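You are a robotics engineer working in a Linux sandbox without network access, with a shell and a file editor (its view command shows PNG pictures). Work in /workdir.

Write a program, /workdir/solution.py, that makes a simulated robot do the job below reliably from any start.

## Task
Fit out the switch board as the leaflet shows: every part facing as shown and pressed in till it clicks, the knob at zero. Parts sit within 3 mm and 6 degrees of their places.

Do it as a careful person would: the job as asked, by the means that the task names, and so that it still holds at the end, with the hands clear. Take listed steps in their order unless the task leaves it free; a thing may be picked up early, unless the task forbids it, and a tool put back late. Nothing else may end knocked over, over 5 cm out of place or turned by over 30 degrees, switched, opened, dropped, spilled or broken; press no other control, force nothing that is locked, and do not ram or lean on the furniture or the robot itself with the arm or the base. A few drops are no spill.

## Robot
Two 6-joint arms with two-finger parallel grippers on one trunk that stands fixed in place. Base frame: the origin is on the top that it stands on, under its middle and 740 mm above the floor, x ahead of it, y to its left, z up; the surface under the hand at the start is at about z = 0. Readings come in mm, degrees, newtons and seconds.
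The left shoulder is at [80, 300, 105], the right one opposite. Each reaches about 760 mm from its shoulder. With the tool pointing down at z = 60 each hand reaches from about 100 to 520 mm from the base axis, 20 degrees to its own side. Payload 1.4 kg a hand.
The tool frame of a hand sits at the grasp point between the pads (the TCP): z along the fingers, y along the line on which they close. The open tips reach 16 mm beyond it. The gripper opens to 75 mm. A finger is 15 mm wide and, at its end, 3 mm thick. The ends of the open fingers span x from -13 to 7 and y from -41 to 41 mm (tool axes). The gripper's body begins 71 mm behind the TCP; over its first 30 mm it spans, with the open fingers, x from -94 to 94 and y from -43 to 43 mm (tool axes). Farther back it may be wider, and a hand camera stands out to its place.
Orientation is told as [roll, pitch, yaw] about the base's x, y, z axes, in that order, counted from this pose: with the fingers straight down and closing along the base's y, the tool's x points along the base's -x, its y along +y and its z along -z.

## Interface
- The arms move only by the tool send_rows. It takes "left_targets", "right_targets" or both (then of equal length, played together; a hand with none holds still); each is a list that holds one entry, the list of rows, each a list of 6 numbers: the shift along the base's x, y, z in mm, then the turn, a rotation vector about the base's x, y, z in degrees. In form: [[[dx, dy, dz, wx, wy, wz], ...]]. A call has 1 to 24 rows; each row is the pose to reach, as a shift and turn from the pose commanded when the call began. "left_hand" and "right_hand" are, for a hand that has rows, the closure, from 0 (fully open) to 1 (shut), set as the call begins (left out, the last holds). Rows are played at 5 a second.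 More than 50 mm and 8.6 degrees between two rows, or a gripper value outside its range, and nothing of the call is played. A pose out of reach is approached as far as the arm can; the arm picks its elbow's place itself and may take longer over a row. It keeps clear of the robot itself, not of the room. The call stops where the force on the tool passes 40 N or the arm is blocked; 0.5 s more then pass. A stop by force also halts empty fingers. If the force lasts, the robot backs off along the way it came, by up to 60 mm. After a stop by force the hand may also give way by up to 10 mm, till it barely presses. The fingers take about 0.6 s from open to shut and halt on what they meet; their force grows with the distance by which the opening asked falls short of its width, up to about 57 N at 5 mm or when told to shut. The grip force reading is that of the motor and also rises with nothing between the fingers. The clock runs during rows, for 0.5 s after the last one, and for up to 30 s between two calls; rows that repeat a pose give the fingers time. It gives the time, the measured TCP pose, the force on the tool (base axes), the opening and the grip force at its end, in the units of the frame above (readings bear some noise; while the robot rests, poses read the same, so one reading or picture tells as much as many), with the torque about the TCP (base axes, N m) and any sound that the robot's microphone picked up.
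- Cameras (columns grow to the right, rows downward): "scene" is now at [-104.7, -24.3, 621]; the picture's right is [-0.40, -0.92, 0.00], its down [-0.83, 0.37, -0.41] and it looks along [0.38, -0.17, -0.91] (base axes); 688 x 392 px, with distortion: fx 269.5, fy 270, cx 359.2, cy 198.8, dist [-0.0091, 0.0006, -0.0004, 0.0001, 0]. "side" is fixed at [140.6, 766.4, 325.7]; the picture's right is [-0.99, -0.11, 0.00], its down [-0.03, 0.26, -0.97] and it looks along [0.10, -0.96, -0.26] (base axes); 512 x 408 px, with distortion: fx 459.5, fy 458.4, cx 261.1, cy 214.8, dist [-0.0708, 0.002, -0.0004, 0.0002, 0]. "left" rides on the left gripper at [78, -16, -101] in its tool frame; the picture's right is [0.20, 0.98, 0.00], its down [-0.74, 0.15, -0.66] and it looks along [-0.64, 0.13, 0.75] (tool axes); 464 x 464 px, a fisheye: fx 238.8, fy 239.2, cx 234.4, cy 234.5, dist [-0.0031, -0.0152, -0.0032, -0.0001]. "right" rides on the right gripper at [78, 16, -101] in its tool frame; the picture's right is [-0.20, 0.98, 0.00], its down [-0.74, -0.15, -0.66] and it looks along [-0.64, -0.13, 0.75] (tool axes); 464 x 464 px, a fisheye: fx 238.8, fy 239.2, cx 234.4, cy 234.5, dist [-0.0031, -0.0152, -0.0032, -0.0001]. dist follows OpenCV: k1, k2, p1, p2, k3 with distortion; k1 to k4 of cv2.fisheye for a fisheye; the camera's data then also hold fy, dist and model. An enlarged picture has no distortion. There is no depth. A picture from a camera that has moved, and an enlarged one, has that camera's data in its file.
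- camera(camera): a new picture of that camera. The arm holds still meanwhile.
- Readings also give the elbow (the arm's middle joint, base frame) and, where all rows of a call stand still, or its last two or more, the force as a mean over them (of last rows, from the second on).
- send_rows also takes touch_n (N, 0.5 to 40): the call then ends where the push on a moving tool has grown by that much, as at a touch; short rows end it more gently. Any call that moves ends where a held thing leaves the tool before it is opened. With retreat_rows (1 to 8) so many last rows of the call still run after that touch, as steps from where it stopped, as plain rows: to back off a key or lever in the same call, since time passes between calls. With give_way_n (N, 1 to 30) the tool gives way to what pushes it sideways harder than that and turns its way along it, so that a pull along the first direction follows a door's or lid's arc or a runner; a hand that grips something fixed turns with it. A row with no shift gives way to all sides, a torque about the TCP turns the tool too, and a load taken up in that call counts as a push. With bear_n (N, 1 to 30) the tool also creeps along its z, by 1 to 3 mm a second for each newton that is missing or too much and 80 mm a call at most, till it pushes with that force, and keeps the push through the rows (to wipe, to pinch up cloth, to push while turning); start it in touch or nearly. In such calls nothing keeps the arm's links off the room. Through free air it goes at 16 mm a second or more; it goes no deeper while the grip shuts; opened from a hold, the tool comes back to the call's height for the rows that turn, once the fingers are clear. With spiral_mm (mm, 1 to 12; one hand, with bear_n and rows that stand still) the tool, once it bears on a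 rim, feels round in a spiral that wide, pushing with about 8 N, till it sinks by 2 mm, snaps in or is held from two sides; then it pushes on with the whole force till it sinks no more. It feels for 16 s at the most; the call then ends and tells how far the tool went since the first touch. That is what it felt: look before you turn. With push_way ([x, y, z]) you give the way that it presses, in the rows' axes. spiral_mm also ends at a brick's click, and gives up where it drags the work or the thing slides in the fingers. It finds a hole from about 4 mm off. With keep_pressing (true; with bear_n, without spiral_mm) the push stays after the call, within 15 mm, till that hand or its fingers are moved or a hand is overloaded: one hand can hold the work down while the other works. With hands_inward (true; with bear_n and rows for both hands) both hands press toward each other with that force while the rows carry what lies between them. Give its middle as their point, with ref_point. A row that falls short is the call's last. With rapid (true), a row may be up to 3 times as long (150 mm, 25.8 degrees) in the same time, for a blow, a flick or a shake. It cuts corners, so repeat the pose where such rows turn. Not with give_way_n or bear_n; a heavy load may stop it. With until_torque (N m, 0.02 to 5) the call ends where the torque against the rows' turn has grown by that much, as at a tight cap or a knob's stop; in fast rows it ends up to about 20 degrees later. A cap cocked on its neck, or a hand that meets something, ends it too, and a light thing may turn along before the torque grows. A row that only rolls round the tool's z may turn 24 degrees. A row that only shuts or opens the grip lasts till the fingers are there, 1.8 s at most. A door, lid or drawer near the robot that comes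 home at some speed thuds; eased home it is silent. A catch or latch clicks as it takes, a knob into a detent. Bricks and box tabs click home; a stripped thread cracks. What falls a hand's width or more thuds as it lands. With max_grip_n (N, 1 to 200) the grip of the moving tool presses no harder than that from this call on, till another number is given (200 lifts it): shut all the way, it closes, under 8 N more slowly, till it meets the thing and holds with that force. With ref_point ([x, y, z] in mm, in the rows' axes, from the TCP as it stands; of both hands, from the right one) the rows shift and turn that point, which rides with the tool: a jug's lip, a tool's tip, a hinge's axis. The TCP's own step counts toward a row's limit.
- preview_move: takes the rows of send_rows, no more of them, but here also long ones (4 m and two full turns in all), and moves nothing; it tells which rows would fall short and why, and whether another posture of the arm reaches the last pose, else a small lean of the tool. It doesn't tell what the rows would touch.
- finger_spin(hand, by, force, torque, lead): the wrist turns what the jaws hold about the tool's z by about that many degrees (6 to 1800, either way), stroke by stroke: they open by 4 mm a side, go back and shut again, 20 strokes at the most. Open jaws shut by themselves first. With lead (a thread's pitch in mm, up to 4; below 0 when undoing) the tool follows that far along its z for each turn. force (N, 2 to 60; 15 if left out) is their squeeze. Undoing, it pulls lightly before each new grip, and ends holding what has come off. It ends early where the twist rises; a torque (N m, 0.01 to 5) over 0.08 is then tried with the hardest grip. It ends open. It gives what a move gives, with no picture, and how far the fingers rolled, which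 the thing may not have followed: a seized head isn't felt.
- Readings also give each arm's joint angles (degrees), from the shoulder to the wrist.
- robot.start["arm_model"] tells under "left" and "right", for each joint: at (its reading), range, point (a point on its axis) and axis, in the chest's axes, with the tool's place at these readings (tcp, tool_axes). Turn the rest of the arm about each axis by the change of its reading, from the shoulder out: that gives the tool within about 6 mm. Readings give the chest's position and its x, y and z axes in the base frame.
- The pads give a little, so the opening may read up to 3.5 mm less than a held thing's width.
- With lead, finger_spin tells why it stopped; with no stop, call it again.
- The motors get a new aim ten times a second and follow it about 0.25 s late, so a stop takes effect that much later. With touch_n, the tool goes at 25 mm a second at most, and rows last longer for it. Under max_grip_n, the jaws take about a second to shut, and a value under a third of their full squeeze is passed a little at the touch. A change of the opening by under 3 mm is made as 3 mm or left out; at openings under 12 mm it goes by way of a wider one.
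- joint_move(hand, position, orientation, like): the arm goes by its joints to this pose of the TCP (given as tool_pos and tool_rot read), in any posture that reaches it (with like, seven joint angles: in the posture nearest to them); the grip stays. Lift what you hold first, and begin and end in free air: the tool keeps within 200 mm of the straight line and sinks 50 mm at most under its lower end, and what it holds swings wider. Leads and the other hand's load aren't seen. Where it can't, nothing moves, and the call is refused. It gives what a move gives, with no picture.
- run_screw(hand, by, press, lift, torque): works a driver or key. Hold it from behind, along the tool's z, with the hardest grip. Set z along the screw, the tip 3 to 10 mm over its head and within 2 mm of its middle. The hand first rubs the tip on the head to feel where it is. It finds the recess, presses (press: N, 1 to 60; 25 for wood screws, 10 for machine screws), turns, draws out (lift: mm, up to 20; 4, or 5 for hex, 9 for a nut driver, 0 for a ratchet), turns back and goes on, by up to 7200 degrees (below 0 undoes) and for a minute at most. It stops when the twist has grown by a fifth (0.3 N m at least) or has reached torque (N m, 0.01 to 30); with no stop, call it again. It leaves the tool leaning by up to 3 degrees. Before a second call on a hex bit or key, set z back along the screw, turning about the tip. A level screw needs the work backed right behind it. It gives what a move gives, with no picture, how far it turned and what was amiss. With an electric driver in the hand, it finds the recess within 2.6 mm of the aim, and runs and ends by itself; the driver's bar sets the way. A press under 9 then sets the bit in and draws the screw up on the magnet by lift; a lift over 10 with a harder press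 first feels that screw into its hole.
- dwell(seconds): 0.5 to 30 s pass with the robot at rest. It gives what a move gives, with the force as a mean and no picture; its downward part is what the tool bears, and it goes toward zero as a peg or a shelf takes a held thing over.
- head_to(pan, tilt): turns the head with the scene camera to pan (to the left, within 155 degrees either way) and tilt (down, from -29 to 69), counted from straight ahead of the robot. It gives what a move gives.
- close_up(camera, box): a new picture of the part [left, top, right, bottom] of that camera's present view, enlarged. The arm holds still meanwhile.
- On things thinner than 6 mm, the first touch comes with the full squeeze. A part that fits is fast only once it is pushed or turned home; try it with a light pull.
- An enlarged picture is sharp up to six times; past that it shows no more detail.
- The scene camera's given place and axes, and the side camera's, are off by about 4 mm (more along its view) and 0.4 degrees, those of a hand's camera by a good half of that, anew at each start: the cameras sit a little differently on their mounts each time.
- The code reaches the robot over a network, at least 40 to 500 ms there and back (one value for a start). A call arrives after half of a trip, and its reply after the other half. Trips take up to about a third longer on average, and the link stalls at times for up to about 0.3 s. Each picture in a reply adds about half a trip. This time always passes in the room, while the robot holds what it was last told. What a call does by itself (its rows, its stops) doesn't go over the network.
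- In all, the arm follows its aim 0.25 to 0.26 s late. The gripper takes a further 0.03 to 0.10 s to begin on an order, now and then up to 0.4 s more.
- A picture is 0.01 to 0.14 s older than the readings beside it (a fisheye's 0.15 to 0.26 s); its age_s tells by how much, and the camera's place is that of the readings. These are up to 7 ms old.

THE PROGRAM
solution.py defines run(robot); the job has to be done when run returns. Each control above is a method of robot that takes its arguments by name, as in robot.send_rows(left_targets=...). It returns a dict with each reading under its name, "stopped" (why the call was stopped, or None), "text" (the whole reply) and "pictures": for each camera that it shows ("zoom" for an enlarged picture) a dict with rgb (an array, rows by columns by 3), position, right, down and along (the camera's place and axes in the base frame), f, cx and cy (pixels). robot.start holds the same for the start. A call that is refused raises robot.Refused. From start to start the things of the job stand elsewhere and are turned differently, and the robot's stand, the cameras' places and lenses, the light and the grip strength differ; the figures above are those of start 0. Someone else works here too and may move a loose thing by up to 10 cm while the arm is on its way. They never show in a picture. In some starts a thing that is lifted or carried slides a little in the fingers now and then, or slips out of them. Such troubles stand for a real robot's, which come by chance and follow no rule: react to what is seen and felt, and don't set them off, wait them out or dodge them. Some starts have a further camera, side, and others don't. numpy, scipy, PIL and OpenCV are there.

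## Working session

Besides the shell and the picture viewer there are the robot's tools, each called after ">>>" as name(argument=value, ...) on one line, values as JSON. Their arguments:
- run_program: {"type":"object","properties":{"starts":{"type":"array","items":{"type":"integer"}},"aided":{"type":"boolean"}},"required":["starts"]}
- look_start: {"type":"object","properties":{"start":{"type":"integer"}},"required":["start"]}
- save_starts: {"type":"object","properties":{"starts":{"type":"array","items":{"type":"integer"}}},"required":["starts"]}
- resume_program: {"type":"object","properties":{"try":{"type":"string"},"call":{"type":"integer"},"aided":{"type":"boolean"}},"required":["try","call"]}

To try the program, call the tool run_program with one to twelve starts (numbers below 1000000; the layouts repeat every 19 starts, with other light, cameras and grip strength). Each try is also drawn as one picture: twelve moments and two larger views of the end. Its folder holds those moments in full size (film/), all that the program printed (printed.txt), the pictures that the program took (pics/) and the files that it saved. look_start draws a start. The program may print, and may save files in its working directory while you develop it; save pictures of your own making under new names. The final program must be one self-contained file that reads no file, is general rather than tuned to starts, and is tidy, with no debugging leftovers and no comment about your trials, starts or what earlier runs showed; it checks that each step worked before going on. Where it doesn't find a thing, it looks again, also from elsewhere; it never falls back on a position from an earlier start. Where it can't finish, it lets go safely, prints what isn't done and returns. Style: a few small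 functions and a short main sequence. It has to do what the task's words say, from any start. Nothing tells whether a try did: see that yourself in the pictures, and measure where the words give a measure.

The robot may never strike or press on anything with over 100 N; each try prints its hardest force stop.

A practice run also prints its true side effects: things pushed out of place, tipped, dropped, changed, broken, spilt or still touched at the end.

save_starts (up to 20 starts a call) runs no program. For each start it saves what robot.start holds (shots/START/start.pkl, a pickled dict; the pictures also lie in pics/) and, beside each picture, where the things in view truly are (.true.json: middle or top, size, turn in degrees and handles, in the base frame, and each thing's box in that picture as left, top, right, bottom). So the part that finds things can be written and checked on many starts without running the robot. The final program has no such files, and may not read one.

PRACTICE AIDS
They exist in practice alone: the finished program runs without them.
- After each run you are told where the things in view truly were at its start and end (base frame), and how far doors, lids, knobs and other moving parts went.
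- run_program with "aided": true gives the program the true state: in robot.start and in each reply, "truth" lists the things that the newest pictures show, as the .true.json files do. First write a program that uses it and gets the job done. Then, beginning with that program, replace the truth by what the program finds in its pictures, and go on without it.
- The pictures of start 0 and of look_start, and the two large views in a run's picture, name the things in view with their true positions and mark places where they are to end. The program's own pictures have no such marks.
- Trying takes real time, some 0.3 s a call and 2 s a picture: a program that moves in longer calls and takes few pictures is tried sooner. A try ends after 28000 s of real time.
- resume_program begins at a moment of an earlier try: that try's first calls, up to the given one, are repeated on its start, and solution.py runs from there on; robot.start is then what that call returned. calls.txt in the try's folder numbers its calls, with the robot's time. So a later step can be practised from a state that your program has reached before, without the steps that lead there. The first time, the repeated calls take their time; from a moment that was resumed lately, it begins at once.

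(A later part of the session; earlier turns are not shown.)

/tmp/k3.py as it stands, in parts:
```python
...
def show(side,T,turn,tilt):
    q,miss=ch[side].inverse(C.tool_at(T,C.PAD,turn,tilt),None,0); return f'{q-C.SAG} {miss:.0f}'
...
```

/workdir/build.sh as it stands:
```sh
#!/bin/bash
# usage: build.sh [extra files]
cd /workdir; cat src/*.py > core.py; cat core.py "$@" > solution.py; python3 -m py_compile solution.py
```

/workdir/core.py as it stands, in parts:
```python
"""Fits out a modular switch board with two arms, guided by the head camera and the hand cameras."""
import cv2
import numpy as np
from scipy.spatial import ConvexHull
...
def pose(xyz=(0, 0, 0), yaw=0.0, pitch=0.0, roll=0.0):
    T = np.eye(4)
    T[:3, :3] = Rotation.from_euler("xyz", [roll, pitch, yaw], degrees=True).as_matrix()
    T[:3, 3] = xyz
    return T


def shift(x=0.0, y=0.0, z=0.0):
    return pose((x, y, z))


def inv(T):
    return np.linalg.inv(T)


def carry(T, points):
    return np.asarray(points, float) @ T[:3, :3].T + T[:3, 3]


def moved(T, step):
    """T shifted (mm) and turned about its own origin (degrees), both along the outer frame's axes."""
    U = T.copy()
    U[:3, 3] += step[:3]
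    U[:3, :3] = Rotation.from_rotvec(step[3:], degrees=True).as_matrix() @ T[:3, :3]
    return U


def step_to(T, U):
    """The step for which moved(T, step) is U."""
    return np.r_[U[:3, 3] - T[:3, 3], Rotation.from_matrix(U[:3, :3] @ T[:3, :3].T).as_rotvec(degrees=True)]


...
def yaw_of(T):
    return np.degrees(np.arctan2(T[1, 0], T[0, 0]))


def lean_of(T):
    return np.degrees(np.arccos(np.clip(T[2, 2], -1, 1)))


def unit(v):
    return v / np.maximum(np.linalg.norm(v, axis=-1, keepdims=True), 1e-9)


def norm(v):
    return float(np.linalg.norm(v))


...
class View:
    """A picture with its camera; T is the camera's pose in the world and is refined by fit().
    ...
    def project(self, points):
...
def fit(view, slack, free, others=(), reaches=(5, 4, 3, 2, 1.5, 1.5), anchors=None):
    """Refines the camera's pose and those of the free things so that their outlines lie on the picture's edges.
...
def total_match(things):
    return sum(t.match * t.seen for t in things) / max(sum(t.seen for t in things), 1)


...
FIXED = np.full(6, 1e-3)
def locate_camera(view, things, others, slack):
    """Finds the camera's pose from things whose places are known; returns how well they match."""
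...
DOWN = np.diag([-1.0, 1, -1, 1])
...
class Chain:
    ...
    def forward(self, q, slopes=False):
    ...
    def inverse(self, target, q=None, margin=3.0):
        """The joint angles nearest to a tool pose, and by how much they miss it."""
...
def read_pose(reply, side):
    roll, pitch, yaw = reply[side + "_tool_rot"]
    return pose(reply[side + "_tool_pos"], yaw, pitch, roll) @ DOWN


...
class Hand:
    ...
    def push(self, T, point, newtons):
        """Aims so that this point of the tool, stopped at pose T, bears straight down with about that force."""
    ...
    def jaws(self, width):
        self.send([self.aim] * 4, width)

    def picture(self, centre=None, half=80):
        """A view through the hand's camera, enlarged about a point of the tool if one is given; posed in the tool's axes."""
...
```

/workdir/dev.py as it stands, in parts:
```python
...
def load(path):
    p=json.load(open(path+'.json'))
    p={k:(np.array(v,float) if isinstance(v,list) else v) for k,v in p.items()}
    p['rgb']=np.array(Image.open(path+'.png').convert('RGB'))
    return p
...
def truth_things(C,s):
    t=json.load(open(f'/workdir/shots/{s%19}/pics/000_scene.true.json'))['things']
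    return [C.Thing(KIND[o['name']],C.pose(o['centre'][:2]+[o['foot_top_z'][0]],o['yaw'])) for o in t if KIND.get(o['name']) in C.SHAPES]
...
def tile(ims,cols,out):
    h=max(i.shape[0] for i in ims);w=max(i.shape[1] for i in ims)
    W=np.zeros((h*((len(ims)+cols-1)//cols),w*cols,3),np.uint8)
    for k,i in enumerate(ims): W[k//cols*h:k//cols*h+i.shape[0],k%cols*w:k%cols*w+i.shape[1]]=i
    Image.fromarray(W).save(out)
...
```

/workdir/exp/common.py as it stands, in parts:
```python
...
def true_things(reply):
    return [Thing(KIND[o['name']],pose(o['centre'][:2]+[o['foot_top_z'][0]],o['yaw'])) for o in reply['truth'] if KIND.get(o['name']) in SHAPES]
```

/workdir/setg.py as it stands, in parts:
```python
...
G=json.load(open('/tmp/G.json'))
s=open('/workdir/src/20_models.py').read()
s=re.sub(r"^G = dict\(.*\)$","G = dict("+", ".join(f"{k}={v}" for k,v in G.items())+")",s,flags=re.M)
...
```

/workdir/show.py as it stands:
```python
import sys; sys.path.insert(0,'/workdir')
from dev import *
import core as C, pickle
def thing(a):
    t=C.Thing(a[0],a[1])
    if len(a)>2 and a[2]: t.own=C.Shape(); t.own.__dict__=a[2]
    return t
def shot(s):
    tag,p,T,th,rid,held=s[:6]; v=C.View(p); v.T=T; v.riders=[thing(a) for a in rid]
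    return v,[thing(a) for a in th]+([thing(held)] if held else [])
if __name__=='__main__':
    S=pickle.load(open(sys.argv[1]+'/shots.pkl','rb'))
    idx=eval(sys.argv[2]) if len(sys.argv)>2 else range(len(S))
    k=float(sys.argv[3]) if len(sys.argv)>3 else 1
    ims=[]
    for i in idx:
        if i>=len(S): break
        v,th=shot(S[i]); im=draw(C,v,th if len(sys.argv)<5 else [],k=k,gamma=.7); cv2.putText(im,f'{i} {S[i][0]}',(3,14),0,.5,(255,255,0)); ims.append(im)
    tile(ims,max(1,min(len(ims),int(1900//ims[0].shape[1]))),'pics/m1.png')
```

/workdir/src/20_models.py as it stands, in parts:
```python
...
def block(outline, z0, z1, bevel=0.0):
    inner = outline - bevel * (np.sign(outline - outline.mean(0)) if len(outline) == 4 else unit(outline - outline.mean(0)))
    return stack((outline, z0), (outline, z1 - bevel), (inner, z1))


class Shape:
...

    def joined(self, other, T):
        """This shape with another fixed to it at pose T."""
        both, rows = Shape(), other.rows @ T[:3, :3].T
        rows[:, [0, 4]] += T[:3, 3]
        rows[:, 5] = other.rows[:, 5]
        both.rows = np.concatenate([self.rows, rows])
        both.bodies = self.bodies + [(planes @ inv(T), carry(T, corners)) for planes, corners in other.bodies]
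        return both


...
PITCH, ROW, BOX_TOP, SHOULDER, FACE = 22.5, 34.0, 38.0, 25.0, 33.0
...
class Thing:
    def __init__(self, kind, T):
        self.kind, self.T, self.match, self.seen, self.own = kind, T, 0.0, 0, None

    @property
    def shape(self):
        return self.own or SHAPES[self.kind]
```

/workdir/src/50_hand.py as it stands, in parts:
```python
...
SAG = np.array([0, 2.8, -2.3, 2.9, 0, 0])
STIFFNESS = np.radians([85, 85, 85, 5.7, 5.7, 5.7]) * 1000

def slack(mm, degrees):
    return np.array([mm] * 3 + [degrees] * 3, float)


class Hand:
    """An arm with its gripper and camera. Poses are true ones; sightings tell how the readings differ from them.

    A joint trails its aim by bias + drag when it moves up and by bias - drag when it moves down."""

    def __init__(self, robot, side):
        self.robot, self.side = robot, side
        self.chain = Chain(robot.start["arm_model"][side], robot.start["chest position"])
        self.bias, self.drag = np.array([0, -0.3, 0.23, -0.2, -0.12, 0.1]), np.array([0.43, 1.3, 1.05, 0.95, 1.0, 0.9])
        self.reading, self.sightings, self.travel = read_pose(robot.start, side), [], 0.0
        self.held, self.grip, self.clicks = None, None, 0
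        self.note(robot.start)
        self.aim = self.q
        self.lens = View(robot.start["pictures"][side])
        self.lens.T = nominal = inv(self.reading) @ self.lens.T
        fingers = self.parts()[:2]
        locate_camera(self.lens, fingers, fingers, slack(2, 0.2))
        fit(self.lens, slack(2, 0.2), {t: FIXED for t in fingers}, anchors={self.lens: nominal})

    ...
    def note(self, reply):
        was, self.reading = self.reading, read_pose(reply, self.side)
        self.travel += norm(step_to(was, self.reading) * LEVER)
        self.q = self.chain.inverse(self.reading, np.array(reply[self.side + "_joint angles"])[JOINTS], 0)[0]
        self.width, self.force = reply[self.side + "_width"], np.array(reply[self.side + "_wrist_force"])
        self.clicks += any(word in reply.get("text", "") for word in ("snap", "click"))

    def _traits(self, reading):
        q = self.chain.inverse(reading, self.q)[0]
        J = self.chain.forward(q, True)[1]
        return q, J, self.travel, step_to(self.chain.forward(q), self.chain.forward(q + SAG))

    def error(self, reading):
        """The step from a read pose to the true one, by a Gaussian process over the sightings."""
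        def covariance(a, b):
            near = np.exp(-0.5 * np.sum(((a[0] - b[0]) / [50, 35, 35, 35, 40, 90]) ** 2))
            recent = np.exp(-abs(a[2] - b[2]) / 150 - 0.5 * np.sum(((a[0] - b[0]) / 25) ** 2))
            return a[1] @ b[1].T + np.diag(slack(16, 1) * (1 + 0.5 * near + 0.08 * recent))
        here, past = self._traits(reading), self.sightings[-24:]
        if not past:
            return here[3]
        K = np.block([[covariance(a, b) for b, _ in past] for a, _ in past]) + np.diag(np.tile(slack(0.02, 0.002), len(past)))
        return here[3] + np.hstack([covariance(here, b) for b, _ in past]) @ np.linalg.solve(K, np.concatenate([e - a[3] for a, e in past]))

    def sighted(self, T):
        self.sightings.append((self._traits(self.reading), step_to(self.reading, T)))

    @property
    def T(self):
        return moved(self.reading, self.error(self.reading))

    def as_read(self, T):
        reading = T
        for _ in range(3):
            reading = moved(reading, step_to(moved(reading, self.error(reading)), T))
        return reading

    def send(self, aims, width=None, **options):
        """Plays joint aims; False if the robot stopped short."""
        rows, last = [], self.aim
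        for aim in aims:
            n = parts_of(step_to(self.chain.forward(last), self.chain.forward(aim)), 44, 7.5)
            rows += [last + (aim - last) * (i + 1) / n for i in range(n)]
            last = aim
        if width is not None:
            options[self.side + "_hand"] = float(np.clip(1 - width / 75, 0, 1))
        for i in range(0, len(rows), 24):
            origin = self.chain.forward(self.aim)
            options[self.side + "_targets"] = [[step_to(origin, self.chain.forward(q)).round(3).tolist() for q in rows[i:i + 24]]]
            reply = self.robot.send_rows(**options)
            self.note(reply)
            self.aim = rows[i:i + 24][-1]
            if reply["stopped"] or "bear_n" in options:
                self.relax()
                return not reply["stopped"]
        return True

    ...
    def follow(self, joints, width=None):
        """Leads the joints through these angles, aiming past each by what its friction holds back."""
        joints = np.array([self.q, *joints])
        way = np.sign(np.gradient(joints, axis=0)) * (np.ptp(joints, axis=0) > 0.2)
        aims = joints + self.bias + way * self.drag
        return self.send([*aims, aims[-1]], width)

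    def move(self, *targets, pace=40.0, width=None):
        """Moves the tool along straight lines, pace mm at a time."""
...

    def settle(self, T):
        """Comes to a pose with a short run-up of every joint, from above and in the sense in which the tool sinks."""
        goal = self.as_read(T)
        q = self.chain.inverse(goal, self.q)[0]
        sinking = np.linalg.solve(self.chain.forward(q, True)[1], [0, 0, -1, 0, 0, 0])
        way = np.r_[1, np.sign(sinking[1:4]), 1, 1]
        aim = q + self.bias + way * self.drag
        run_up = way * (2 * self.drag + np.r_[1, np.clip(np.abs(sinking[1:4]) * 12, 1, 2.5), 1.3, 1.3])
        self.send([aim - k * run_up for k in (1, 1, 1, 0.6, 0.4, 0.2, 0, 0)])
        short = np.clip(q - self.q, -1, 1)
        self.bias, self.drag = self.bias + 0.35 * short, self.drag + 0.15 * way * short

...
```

View /workdir/pics/m1.png

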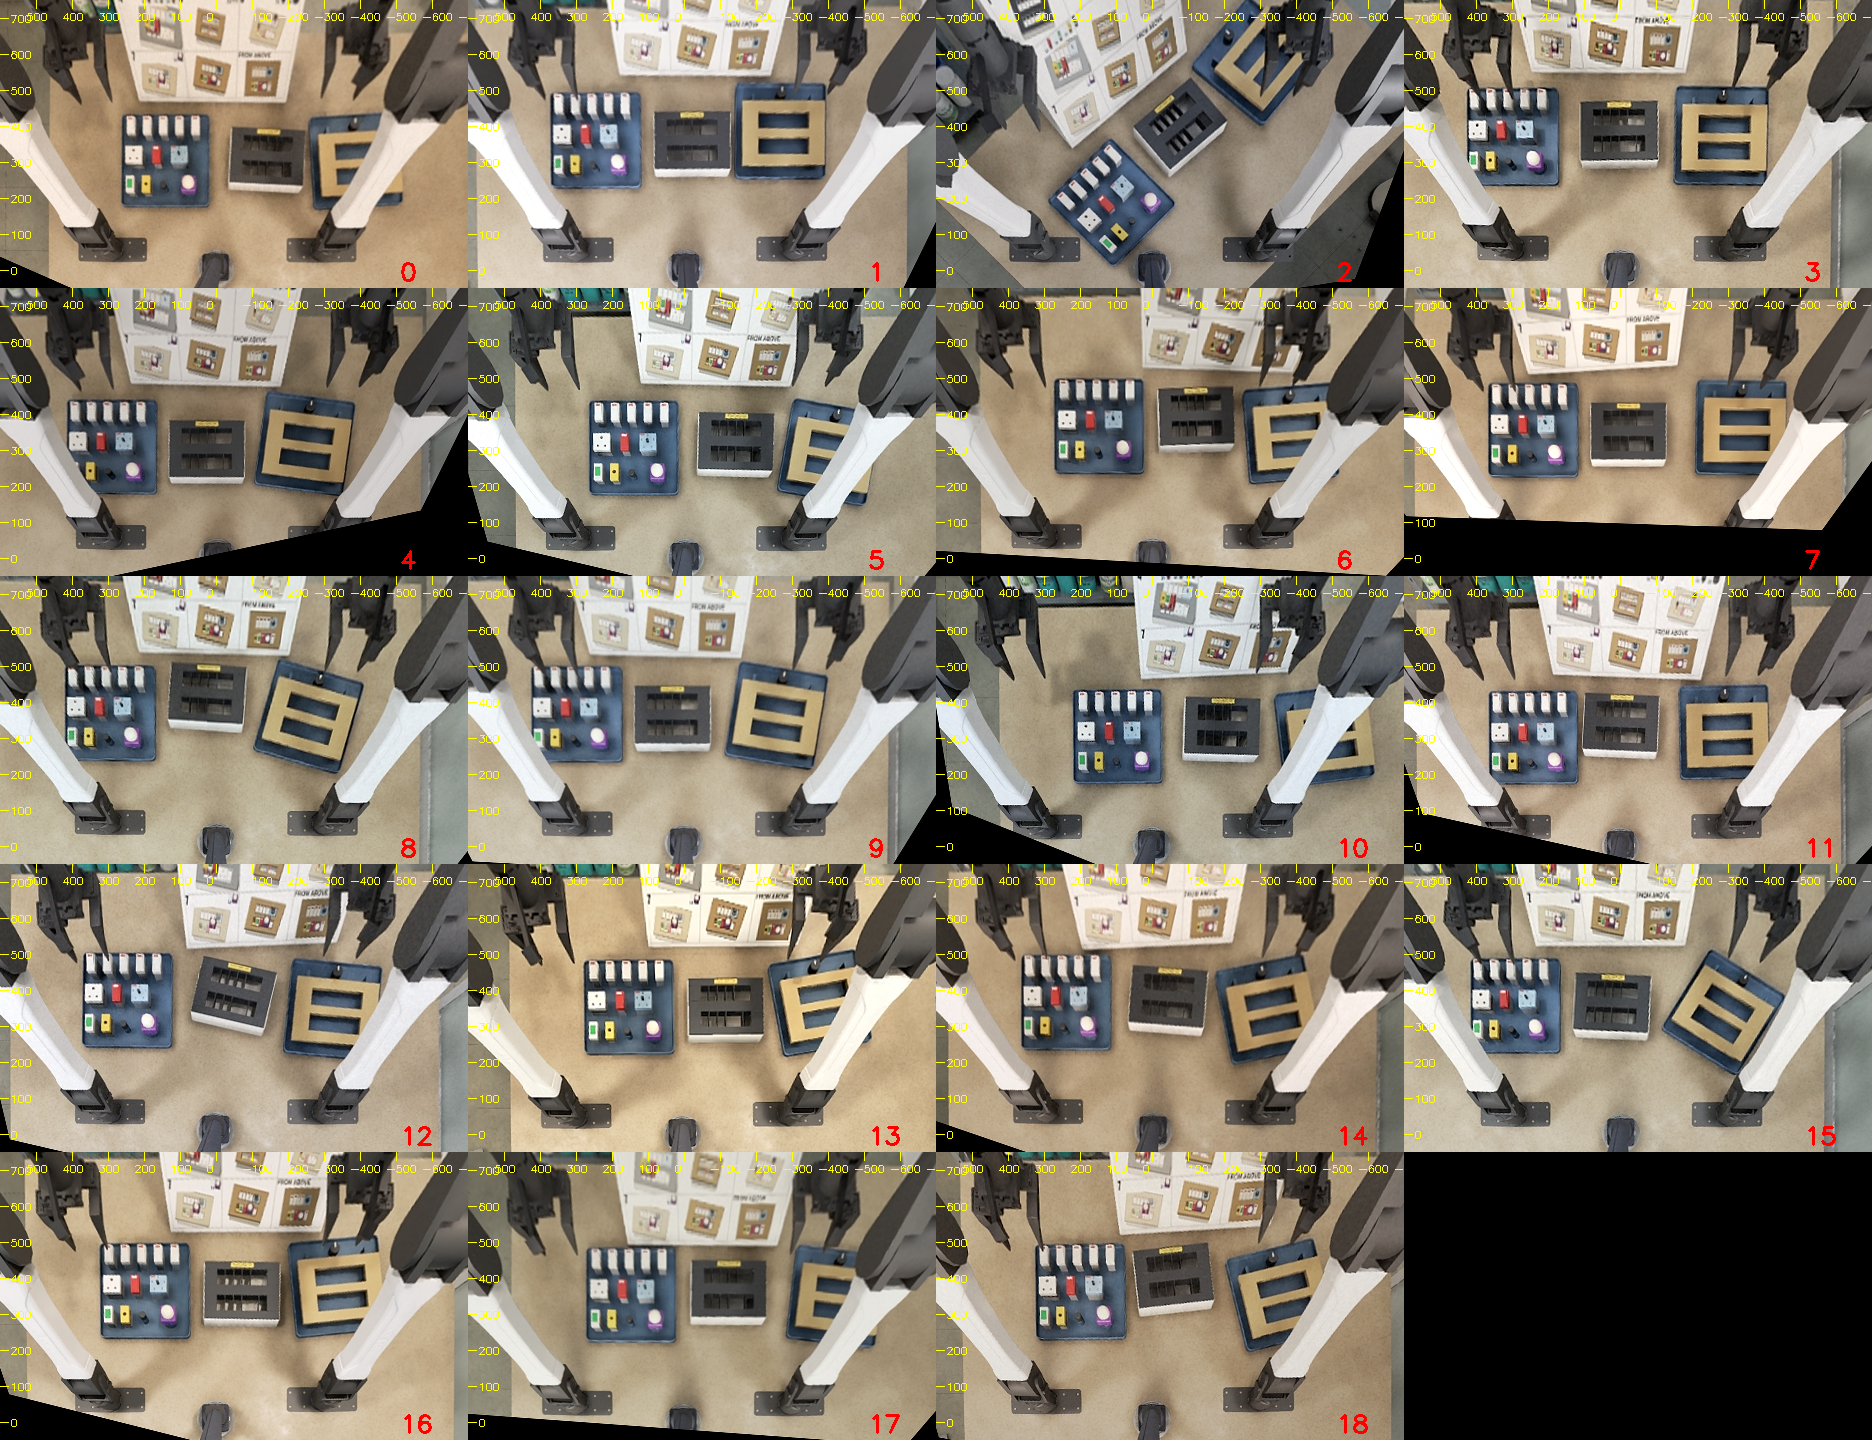

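```bash
cd /workdir && python3 - <<'EOF'
s=open('src/50_hand.py').read()
old=s[s.index('    def error(self, reading):'):s.index('    @property\n    def T(self):')]
new='''    @staticmethod
    def _covariance(a, b):
        near = np.exp(-0.5 * np.sum(((a[0] - b[0]) / [50, 35, 35, 35, 40, 90]) ** 2))
        recent = np.exp(-abs(a[2] - b[2]) / 150 - 0.5 * np.sum(((a[0] - b[0]) / 25) ** 2))
        return a[1] @ b[1].T + np.diag(slack(16, 1) * (1 + 0.5 * near + 0.08 * recent))

    def sighted(self, T):
        """Notes the present true pose. Of past sightings the latest are kept, and one for each posture."""
        here = self._traits(self.reading)
        older = [s for s in self.sightings[:-4] if all(np.abs(s[0][0] - later[0][0]).max() > 6 for later in self.sightings[-4:])]
        past = self.sightings = older[-30:] + self.sightings[-4:] + [(here, step_to(self.reading, T) - here[3])]
        K = np.block([[self._covariance(a, b) for b, _ in past] for a, _ in past]) + np.diag(np.tile(slack(0.02, 0.002), len(past)))
        self.weights = np.linalg.solve(K, np.concatenate([e for _, e in past])).reshape(-1, 6)

    def error(self, reading):
        """The step from a read pose to the true one, by a Gaussian process over the sightings."""
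        here = self._traits(reading)
        return here[3] + sum(self._covariance(here, b) @ w for (b, _), w in zip(self.sightings, self.weights))

'''
s=s.replace(old,new)
s=s.replace("self.reading, self.sightings, self.travel = read_pose(robot.start, side), [], 0.0","self.reading, self.sightings, self.weights, self.travelled = read_pose(robot.start, side), [], [], 0.0")
s=s.replace("self.travel +=","self.travelled +=").replace("self.travel, step_to","self.travelled, step_to")
s=s.replace('''    def settle(self, T):''','''    def rise(self):
        if self.T[2, 3] < CRUISE - 8:
            self.move(at_height(self.T, CRUISE), pace=15)

    def travel(self, T, width=None):
        """Goes up, and then by the joints to above a pose."""
        self.rise()
        start, end = self.q, self.chain.inverse(self.as_read(at_height(T, max(CRUISE, T[2, 3]))))[0]
        floor = min(self.reading[2, 3], self.chain.forward(end)[2, 3])
        joints = np.linspace(start, end, int(np.abs((end - start) / [6, 6, 6, 8, 8, 9]).max()) + 2)[1:]
        self.follow([self.chain.inverse(at_height(U, max(floor, U[2, 3])), q)[0] for q in joints for U in [self.chain.forward(q)]], width)

    def reaches(self, T):
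        """Whether the tool gets to a pose and to above it, with room for a run-up."""
        q, miss = self.chain.inverse(self.as_read(T), margin=6)
        return miss < 0.5 and self.chain.inverse(self.as_read(shift(z=45) @ T), q, margin=5)[1] < 0.5

    def settle(self, T):''')
s=s.replace("STIFFNESS = ","CRUISE = 108.0\nSTIFFNESS = ")
s=s.replace('''class Hand:''','''def at_height(T, z):
    return shift(z=z - T[2, 3]) @ T


class Hand:''')
s=s.replace("        self.send([aim - k * run_up for k in (1, 1, 1, 0.6, 0.4, 0.2, 0, 0)])","        self.send([aim - k * run_up for k in (1, 1, 1, 0.6, 0.4, 0.2, 0, 0)])")
s=s.replace('''        for aim in aims:
            n =''','''        for aim in np.clip(aims, self.chain.range[:, 0] + 1, self.chain.range[:, 1] - 1):
            n =''')
open('src/50_hand.py','w').write(s)
EOF
python3 - <<'EOF'
import pickle,numpy as np
s=pickle.load(open('/workdir/shots/7/start.pkl','rb'))
print(s['arm_model']['left']['range']); print(s['arm_model']['right']['range']); print(s.keys())
EOF
cat runs/013_start26/calls.txt | head -20
```

```text
[[-148.0, 173.0], [-88.0, 118.0], [0.0, 0.0], [2.0, 175.0], [-88.0, 88.0], [2.0, 178.0], [-118.0, 118.0]]
[[-148.0, 173.0], [-88.0, 118.0], [0.0, 0.0], [2.0, 175.0], [-88.0, 88.0], [2.0, 178.0], [-118.0, 118.0]]
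dict_keys(['stopped', 'text', 't', 'left_tool_pos', 'left_tool_rot', 'left_wrist_force', 'left_wrist_torque', 'left_width', 'left_gripper_force', 'left_joint angles', 'left_elbow', 'right_tool_pos', 'right_tool_rot', 'right_wrist_force', 'right_wrist_torque', 'right_width', 'right_gripper_force', 'right_joint angles', 'right_elbow', 'chest position', 'chest axes', 'head pan, tilt', 'pictures', 'arm_model'])
1 2.5 s send_rows
2 6.5 s send_rows
3 6.7 s camera
4 9.9 s send_rows
5 10.1 s camera
6 13.4 s send_rows
7 13.5 s camera
8 16.5 s send_rows
9 16.7 s camera
10 19.1 s send_rows
11 20.6 s send_rows
12 20.7 s close_up
13 22.9 s send_rows
14 23.1 s camera
15 24.1 s close_up
16 26.8 s send_rows
17 27.0 s camera
18 27.8 s close_up
19 30.8 s send_rows
20 31.0 s camera
```

```bash
cd /workdir && cat > src/60_job.py <<'EOF'
# ---------------------------------------------------------------- seeing with a hand

ON_THE_TABLE = np.array([1.0, 1.0, 0.2, 0.1, 0.1, 1.5])
PAD, TIP = np.array([-2.5, 0, 10]), np.array([2.0, 0, 16])
ROUND = ("carrier", "knob")


class Mishap(Exception):
    """A step that didn't work."""


def look(hand, things):
    """Finds the hand's true pose, and refines those of the things, from a picture."""
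    view, things = hand.picture(), [t for t in things if t is not hand.held]
    view.T = guess = hand.T @ view.T
    room = slack(5, 2) if hand.sightings else slack(8, 3)
    match = locate_camera(view, things, things, room)
    fit(view, room, {t: ON_THE_TABLE for t in things}, anchors={view: guess})
    if match > 0.3:
        hand.sighted(view.T @ inv(hand.lens.T))
    return view


def squared(kind, grip):
    """A held part's pose in the tool as flat pads leave it: midway between them and square to them."""
    across = grip[1, :3] * [1, 1, 0] if kind in ROUND else np.round(grip[1, :3])
    square = moved(grip, np.r_[0, 0, 0, np.degrees(np.cross(grip[:3, :3] @ unit(across), [0, 1, 0]))])
    square[1, 3] = 0
    return square


def examine(hand, things):
    """Finds from a close view how the held part sits in the fingers, and refines the hand's pose."""
    view, things = hand.picture(np.array([0, 0, 18])), [t for t in things if t is not hand.held]
    riders, part = view.riders, Thing(hand.held.kind, hand.grip)
    around = [t.placed(inv(hand.T) @ t.T) for t in things]
    view.riders = riders[:-1]
    locate_camera(view, [part], around, slack(3, 1))
    part.T, view.T = hand.lens.T @ inv(view.T) @ part.T, hand.lens.T
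    fit(view, FIXED, {part: np.array([4, 0.7, 4, 1, 5, 1])}, around, (6, 5, 4, 3, 2, 2), {part: squared(part.kind, part.T)})
    hand.grip = part.T
    view.riders[3:] = [Thing(part.kind, inv(view.T) @ part.T)]
    view.T = hand.T @ view.T
    fit(view, slack(0.5, 0.2), {t: FIXED for t in things}, reaches=(4, 3, 2, 2))
    hand.sighted(view.T @ inv(hand.lens.T))
    return view, part


def tool_at(T, point, turn, tilt):
    """The tool's pose with a point of its own at the origin of T, leaning by tilt toward its camera."""
    return T @ pose((0, 0, 0), turn, -tilt) @ DOWN @ shift(*-point)


EOF
cat > src/70_flow.py <<'EOF'
# ---------------------------------------------------------------- the job

# A part is taken at grip and is width thick there. Its foot is lined up at the height hover in the board,
# let in to entry and home at seat. Then its top is pressed, with the fingers spread by that much.
Handling = namedtuple("Handling", "grip width hover entry seat top spread")
HANDLING = dict(
    switch=Handling((0, 0, 28.6), 44, 55, 24, 14, 36, 0),
    geyser=Handling((0, 0, 28.6), 44, 55, 24, 14, 36, 0),
    pilot=Handling((0, 0, 28.6), 44, 55, 24, 14, 36, 0),
    fuse=Handling((0, 0, 28.6), 44, 55, 24, 14, 33, 22),
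    socket=Handling((0, 0, 28.6), 44, 55, 24, 14, 33, 0),
    regulator=Handling((0, 0, 28.6), 44, 55, 24, 14, 33, 26),
    cover=Handling((14, 0, 9.5), 21.5, 62, 45, 38, 8, 0),
    carrier=Handling((0, 0, 24), 17, 54, 36, 33, 30, 0),
    knob=Handling((0, 0, 12), 27, 62, 50, 47, 17, 0),
    lamp=Handling((0, 0, 28), 42, 54, 34, 30, 35, 33))
LEAFLET = [("switch", -2.5, 1), ("switch", -1.5, 1), ("switch", -0.5, 1), ("switch", 0.5, 1), ("switch", 2.5, -1),
           ("socket", 1, -1), ("regulator", 2, 1), ("geyser", -0.5, -1), ("pilot", -1.5, -1), ("fuse", -2.5, -1),
           ("cover", 0, 0), ("carrier", -2.5, -1), ("knob", 2, 1), ("lamp", 1, -1)]
TILTS = (14, 8, 20, 2, -4, 26, 32)


class Job:
    def __init__(self, robot):
        self.robot, self.hands = robot, [Hand(robot, "left"), Hand(robot, "right")]
        self.things, self.box, self.busy = [], None, None

    def park(self, hand):
        way = 1 if hand.side == "left" else -1
        hand.travel(pose((210, 490 * way, 170), 20 * way) @ DOWN)

    def use(self, hand):
        """Gives one hand the work space."""
        if self.busy not in (None, hand):
            self.park(self.busy)
        self.busy = hand

    def choose(self, kind, *places, hands=None, tilts=TILTS[:5]):
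        """The hand and the tool's pose on a part with which it gets to all these places."""
        for tilt in tilts:
            for hand in hands or self.hands:
                turns = range(0, 360, 15) if kind in ROUND else (0, 180)
                holds = [tool_at(shift(*HANDLING[kind].grip), PAD, turn, tilt) for turn in turns]
                holds = [hold for hold in holds if all(hand.reaches(T @ hold) for T in places)]
                if holds:
                    return hand, min(holds, key=lambda hold: max(abs(hand.chain.inverse(T @ hold)[0][5]) for T in places))

    def free_spots(self, part):
        """Places on the bare table in front of the robot, the roomiest first."""
        def room(xy):
            gaps = [norm(np.maximum(np.abs(carry(inv(T), [*xy, 0])[:2]) - size, 0)) for T, size in self.taken]
            return min(*gaps, norm(xy) - 75)
        spots = [(x, y) for x in range(120, 330, 20) for y in range(-140, 141, 20)]
        return [pose((*xy, 0), yaw_of(self.box.T)) for xy in sorted(spots, key=lambda xy: -min(room(xy), 60) + 0.1 * abs(xy[1])) if room(xy) > 35]

    def align(self, hand, goal, tolerance):
        """Brings the tool to a pose that follows what the hand sees."""
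        for _ in range(7):
            hand.settle(goal())
            look(hand, self.things)
            point = hand.grip if hand.held else shift(*PAD)
            if hand.held:
                examine(hand, self.things)
            miss = step_to(hand.T @ point, goal() @ point)
            print("   align", miss)
            if norm(miss[:2]) < tolerance and norm(miss[3:]) < 2 * tolerance:
                return

    def pick(self, hand, part, hold):
        handling = HANDLING[part.kind]
        above = shift(z=part.shape.height - handling.grip[2] + 14)
        self.use(hand)
        hand.travel(part.T @ hold, handling.width + 18)
        look(hand, self.things)
        self.confirm(hand, part)
        self.align(hand, lambda: above @ part.T @ hold, 2.0)
        self.confirm(hand, part)
        hand.move(part.T @ hold, pace=6)
        look(hand, self.things)
        print("   down", step_to(hand.T, part.T @ hold))
        grip = squared(part.kind, inv(hand.T) @ part.T)
        hand.jaws(0)
        print("   width", hand.width)
        if abs(hand.width - handling.width) > 4:
            hand.jaws(handling.width + 18)
            raise Mishap(f"the fingers missed the {part.kind}")
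        hand.held, hand.grip = part, grip
        hand.rise()
        examine(hand, self.things)

    def let_go(self, hand):
        hand.held.T, hand.held = hand.T @ hand.grip, None
        hand.jaws(hand.width + 10)
        hand.move(shift(z=35) @ hand.T, pace=10)

    def set_down(self, hand, spot):
        part = hand.held
        hand.travel(spot @ inv(hand.grip))
        look(hand, self.things)
        self.align(hand, lambda: shift(z=15) @ spot @ inv(hand.grip), 4.0)
        hand.move(shift(z=-1.5) @ spot @ inv(hand.grip), pace=4)
        self.let_go(hand)
        part.T = pose((*part.T[:2, 3], 0), yaw_of(part.T))
        look(hand, self.things)

    def insert(self, hand, seat):
        handling = HANDLING[hand.held.kind]

        def tool(height):
            return self.box.T @ at_height(seat, height) @ inv(hand.grip)
        hand.travel(tool(handling.hover))
        look(hand, self.things)
        for _ in range(5):
            self.align(hand, lambda: tool(handling.hover), 0.9)
            hand.move(tool(handling.entry), pace=4)
            look(hand, self.things)
            examine(hand, self.things)
            miss = step_to(hand.T @ hand.grip, tool(handling.entry) @ hand.grip)
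            print("   in", miss, hand.force)
            if miss[2] > -4:
                return
            hand.move(tool(handling.hover + 4), pace=8)
        raise Mishap(f"the {hand.held.kind} doesn't go in")

    def bear_down(self, hand, T, point, clicks):
        """Presses ever harder till the part clicks."""
        for newtons in range(10, 56, 5):
            ok = hand.push(T, point, newtons)
            print("   push", newtons, step_to(hand.T, T), hand.force)
            if not ok or hand.clicks > clicks:
                break
        hand.push(T, point, 0)

    def press(self, hand, part, seat, hold, clicks):
        handling = HANDLING[part.kind]
        turned = np.eye(4)
        turned[:3, :3] = hold[:3, :3]

        def tool():
            return self.box.T @ seat @ shift(z=handling.top + 1.5) @ turned @ shift(*-TIP)
        hand.jaws(handling.spread)
        self.align(hand, lambda: shift(z=part.shape.height - handling.top + 8) @ tool(), 2.5)
        hand.move(shift(z=-2) @ tool(), pace=4)
        self.bear_down(hand, tool(), TIP, clicks)
        hand.move(shift(z=35) @ tool(), pace=12)

    def relay(self, part, goal):
        """Takes a part to where a hand that gets to its place can take it."""
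        for spot in self.free_spots(part):
            first = self.choose(part.kind, spot, goal) and self.choose(part.kind, part.T, spot, tilts=TILTS)
            if first:
                print("  relay", spot[:2, 3])
                self.pick(first[0], part, first[1])
                return self.set_down(first[0], spot)
        raise Mishap(f"the {part.kind} is out of reach")

    def fit_part(self, kind, seat):
        part = min((t for t in self.things if t.kind == kind), key=lambda t: norm(t.T[:2, 3] - self.box.T[:2, 3]))
        if not self.choose(kind, part.T, self.box.T @ seat):
            self.relay(part, self.box.T @ seat)
        hand, hold = self.choose(kind, part.T, self.box.T @ seat, tilts=TILTS)
        print("  hand", hand.side, lean_of(hold @ DOWN), yaw_of(hold))
        self.pick(hand, part, hold)
        clicks = hand.clicks
        self.insert(hand, seat)
        if kind in ("carrier", "knob", "lamp"):
            self.bear_down(hand, self.box.T @ shift(z=1.5) @ seat @ inv(hand.grip), hand.grip[:3, 3], clicks)
        self.let_go(hand)
        part.T = self.box.T @ shift(z=1.5) @ seat
        if hand.clicks == clicks:
            self.press(hand, part, seat, hold, clicks)
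        print("  clicked", hand.clicks - clicks)
        self.things.remove(part)
        self.box.own = self.box.shape.joined(part.shape, seat)
        look(hand, self.things)


def run(robot):
    job = Job(robot)
    for hand in job.hands:
        job.park(hand)
    job.survey()
    for kind, column, row in LEAFLET:
        seat = shift(column * PITCH, row * ROW, HANDLING[kind].seat)
        for _ in range(3):
            try:
                print(kind, column, row)
                job.fit_part(kind, seat)
                break
            except Mishap as mishap:
                print("MISHAP", mishap)
                if job.busy.held:
                    job.let_go(job.busy)
                    break
    job.park(job.busy)
EOF
python3 - <<'EOF'
import re
s=open('/workdir/src/10_geom.py').read()
s=s.replace('import cv2\n','from collections import namedtuple\n\nimport cv2\n')
open('/workdir/src/10_geom.py','w').write(s)
s=open('/workdir/src/20_models.py').read()
s=s.replace('''    def __init__(self, kind, T):
        self.kind, self.T, self.match, self.seen, self.own = kind, T, 0.0, 0, None
''','''    def __init__(self, kind, T, own=None):
        self.kind, self.T, self.own, self.match, self.seen = kind, T, own, 0.0, 0

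    def placed(self, T):
        return Thing(self.kind, T, self.own)
''')
s=s.replace('''    def joined(self''','''    @property
    def height(self):
        return max(corners[:, 2].max() for _, corners in self.bodies)

    def joined(self''')
open('/workdir/src/20_models.py','w').write(s)
EOF
cat > exp/aid.py <<'EOF'
def _survey(self):
    self.robot.head_to(pan=0,tilt=55)
    r=self.robot.camera(camera='scene'); self.things=true_things(r); self.box=[t for t in self.things if t.kind=='box'][0]
    self.taken=[(pose(o['centre'],o['yaw']),np.array(o['size'][:2])/2) for o in r['truth'] if 'tray' in o['name'] or 'box' in o['name']]
    print([t.kind for t in self.things],len(self.taken))
    v=View(r['pictures']['scene'])
    for t in [self.box]+[t for t in self.things if t.kind in('cover','geyser')]:
        u,w=v.project(t.T[:3,3]); u=np.clip(u,85,688-85); w=np.clip(w,75,392-75)
        self.robot.close_up(camera='scene',box=[u-80,w-70,u+80,w+70])
def _confirm(self,hand,part):
    print('   match',round(part.match,2),part.seen)
    if part.match<.5:
        now=[t for t in true_things(self.robot.camera(camera='scene'))+true_things(self.robot.camera(camera=hand.side)) if t.kind==part.kind and all(o is part or norm(o.T[:2,3]-t.T[:2,3])>12 for o in self.things if o.kind==part.kind)]
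        if now:
            t=min(now,key=lambda t:norm(t.T[:3,3]-part.T[:3,3])); d=step_to(part.T,t.T); print('   truth',d)
            if norm(d[:2])>6: part.T=t.T; raise Mishap('moved')
Job.survey,Job.confirm=_survey,_confirm
EOF
cat > exp/trace.py <<'EOF'
SHOTS=[]; OWN={}
def _th(things): 
    return [(t.kind,t.T,t.own and OWN.setdefault(id(t.own),(t.own,dict(rows=t.own.rows,bodies=t.own.bodies)))[1]) for t in things]
def _jpg(d):
    return dict(d,rgb=cv2.imencode('.jpg',np.asarray(d['rgb']),[cv2.IMWRITE_JPEG_QUALITY,97,cv2.IMWRITE_JPEG_SAMPLING_FACTOR,cv2.IMWRITE_JPEG_SAMPLING_FACTOR_444])[1])
_look,_examine=look,examine
def look(hand,things,*a,**k):
    T0=hand.T; v=_look(hand,things,*a,**k); things=[t for t in things if t is not hand.held]
    print('    #%d look'%len(SHOTS),round(total_match(things),2),step_to(T0,hand.T))
    SHOTS.append(('look',_jpg(v.data),v.T,_th(things),[(t.kind,t.T) for t in v.riders],None)); return v
def examine(hand,things,*a,**k):
    T0,g0=hand.T,hand.grip; v,p=_examine(hand,things,*a,**k); things=[t for t in things if t is not hand.held]
    print('    #%d examine'%len(SHOTS),round(p.match,2),step_to(g0,hand.grip),'cam',step_to(T0,hand.T)[:3],'sq',step_to(squared(p.kind,hand.grip),hand.grip)[[1,3,5]])
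    SHOTS.append(('exam',_jpg(v.data),v.T,_th(things),[(t.kind,t.T) for t in v.riders[:3]],(p.kind,v.T@inv(hand.lens.T)@p.T))); return v,p
_note=Hand.note
def note(self,r):
    _note(self,r)
    for l in r.get('text','').split('\n'):
        if l and not l.startswith(('left_','right_','t:','chest','head pan','left joints','right joints')): print('   >>',r['t'],l)
Hand.note=note
_run=run
def run(robot):
    try: _run(robot)
    finally:
        pickle.dump(SHOTS,open('shots.pkl','wb')); print('.\n'*40)
EOF
python3 - <<'EOF'
s=open('/workdir/show.py').read()
s=s.replace("tag,p,T,th,rid,held=s[:6]; v=C.View(p)","tag,p,T,th,rid,held=s[:6]; p=dict(p,rgb=cv2.imdecode(p['rgb'],1)) if p['rgb'].ndim<3 else p; v=C.View(p)")
s=s.replace("def thing(a):\n    t=C.Thing(a[0],a[1])","def thing(a):\n    t=C.Thing(a[0],a[1])")
open('/workdir/show.py','w').write(s)
EOF
./build.sh exp/common.py exp/aid.py exp/trace.py
cat > /tmp/plan.py <<'EOF'
import sys,time; sys.path.insert(0,'/workdir')
from dev import *
import core as C,pickle
class R: pass
for s in range(19):
    r=R(); r.start=pickle.load(open(f'/workdir/shots/{s}/start.pkl','rb'))
    j=C.Job(r); j.things=truth_things(C,s); j.box=[t for t in j.things if t.kind=='box'][0]
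    j.taken=[(j.box.T,np.array([102,77]))]+[(t.T,np.array([125,130]) if t.kind=='cover' else np.array([45,50])) for t in j.things if t.kind!='box']
    out=[]; t0=time.time()
    for kind,c,w in C.LEAFLET:
        seat=j.box.T@C.shift(c*22.5,w*34,C.HANDLING[kind].seat)
        ps=[t for t in j.things if t.kind==kind]
        if not ps: out.append('?'); continue
        p=min(ps,key=lambda t:C.norm(t.T[:2,3]-j.box.T[:2,3])); j.things.remove(p)
        f=lambda a:f'{a[0].side[0]}{C.lean_of(a[1]@C.DOWN):.0f}' if a else 'X'
        a=j.choose(kind,p.T,seat)
        if a: out.append(f(a)); continue
        for spot in j.free_spots(p)[:25]:
            b=j.choose(kind,spot,seat); a=b and j.choose(kind,p.T,spot,tilts=C.TILTS)
            if a: out.append(f'{f(a)}>{spot[0,3]:.0f},{spot[1,3]:.0f}>{f(b)}'); break
        else: out.append('NONE:'+f(j.choose(kind,p.T,seat,tilts=C.TILTS)))
    print(s,' '.join(out),round(time.time()-t0),flush=True)
EOF
python3 /tmp/plan.py
```

```text
0 l14 l20 l20 l14>140,-20>r14 l14>140,-20>r14 l20 r14 l14 l14 l14 r2 l14 r14 r14 7
1 l14 l14 l14 l14 l14 l14 l14 l14 l14 l14 r14 l14 r14 l14 3
2 l14 l14 l14 l20 l14>120,-100>r14 r14 r8 l14 l14 l14 r20 l14 r32>120,-100>r14 r14 28
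3 l14 l14 l14 l14 l14 l14 l14 l14 l8 l14 r14 l14 r14 l14 3
4 l14 l14 l14 l14 l14 l14 l14 l14 l2 l14 r14 l14 r14 l14 4
5 l14 l20 l20 l14>140,-20>r14 l14>140,-20>r14 l20 r14 l14 l14 l14 r14 l14 r14 r14 6
6 l20 l14>140,0>r14 l14>140,0>r14 l14>140,0>r14 l14>140,0>r14 l14>140,0>r14 r20 l20 l14 l14 r2 l14 r14 r14 10
7 l14 l14 l14 l14 l14 l14 l14 l14 l14 l14 r14 l14 r14 l14 3
8 l14 l14 l14 l14 l14 l14 l20 l14 l8 l14 r14 l14 r14 l14 3
9 l14 l14 l14 l14 l14 l14 l14 l14 l8 l14 r14 l14 r14 l14 3
10 r14 r14 r20 l14>120,-60>r14 l14>120,-60>r14 l14>120,-60>r14 r14 r14 l20 l14 r8 l14 r14 r14 7
11 l14 l14 l14 l14 l14 l14 l14 l14 l14 l14 r14 l14 r14 l14 3
12 l14 l14 l20 l20 l14 l14 l14>140,0>r14 l14 l14 l14 r14 l14 r14 l14 5
13 l14 l20 l20 l14>140,0>r14 l14>140,0>r14 l20 r20 l14 l14 l14 r4 l14 r14 r14 7
14 l14 l14 l14 l14 l14 l14 l20 l14 l14 l14 r14 l14 r14 l14 3
15 l14 l14 l14 l14 l14 l14 l14 l14 l8 l14 r14 l14 r14 l14 3
16 l14 l14 l14 l20 l14 l14 l14>140,0>r14 l14 l14 l14 r14 l14 r14 l14 4
17 l20 l20 l14>140,0>r14 l14>140,0>r14 l14>140,0>r14 l20 r20 l14 l14 l14 r14 l14 r14 r14 8
18 l14 l14 l20 l20 l20 l14 l14>140,0>r14 l14 l14 l14 r2 l14 r14 l14 5
```

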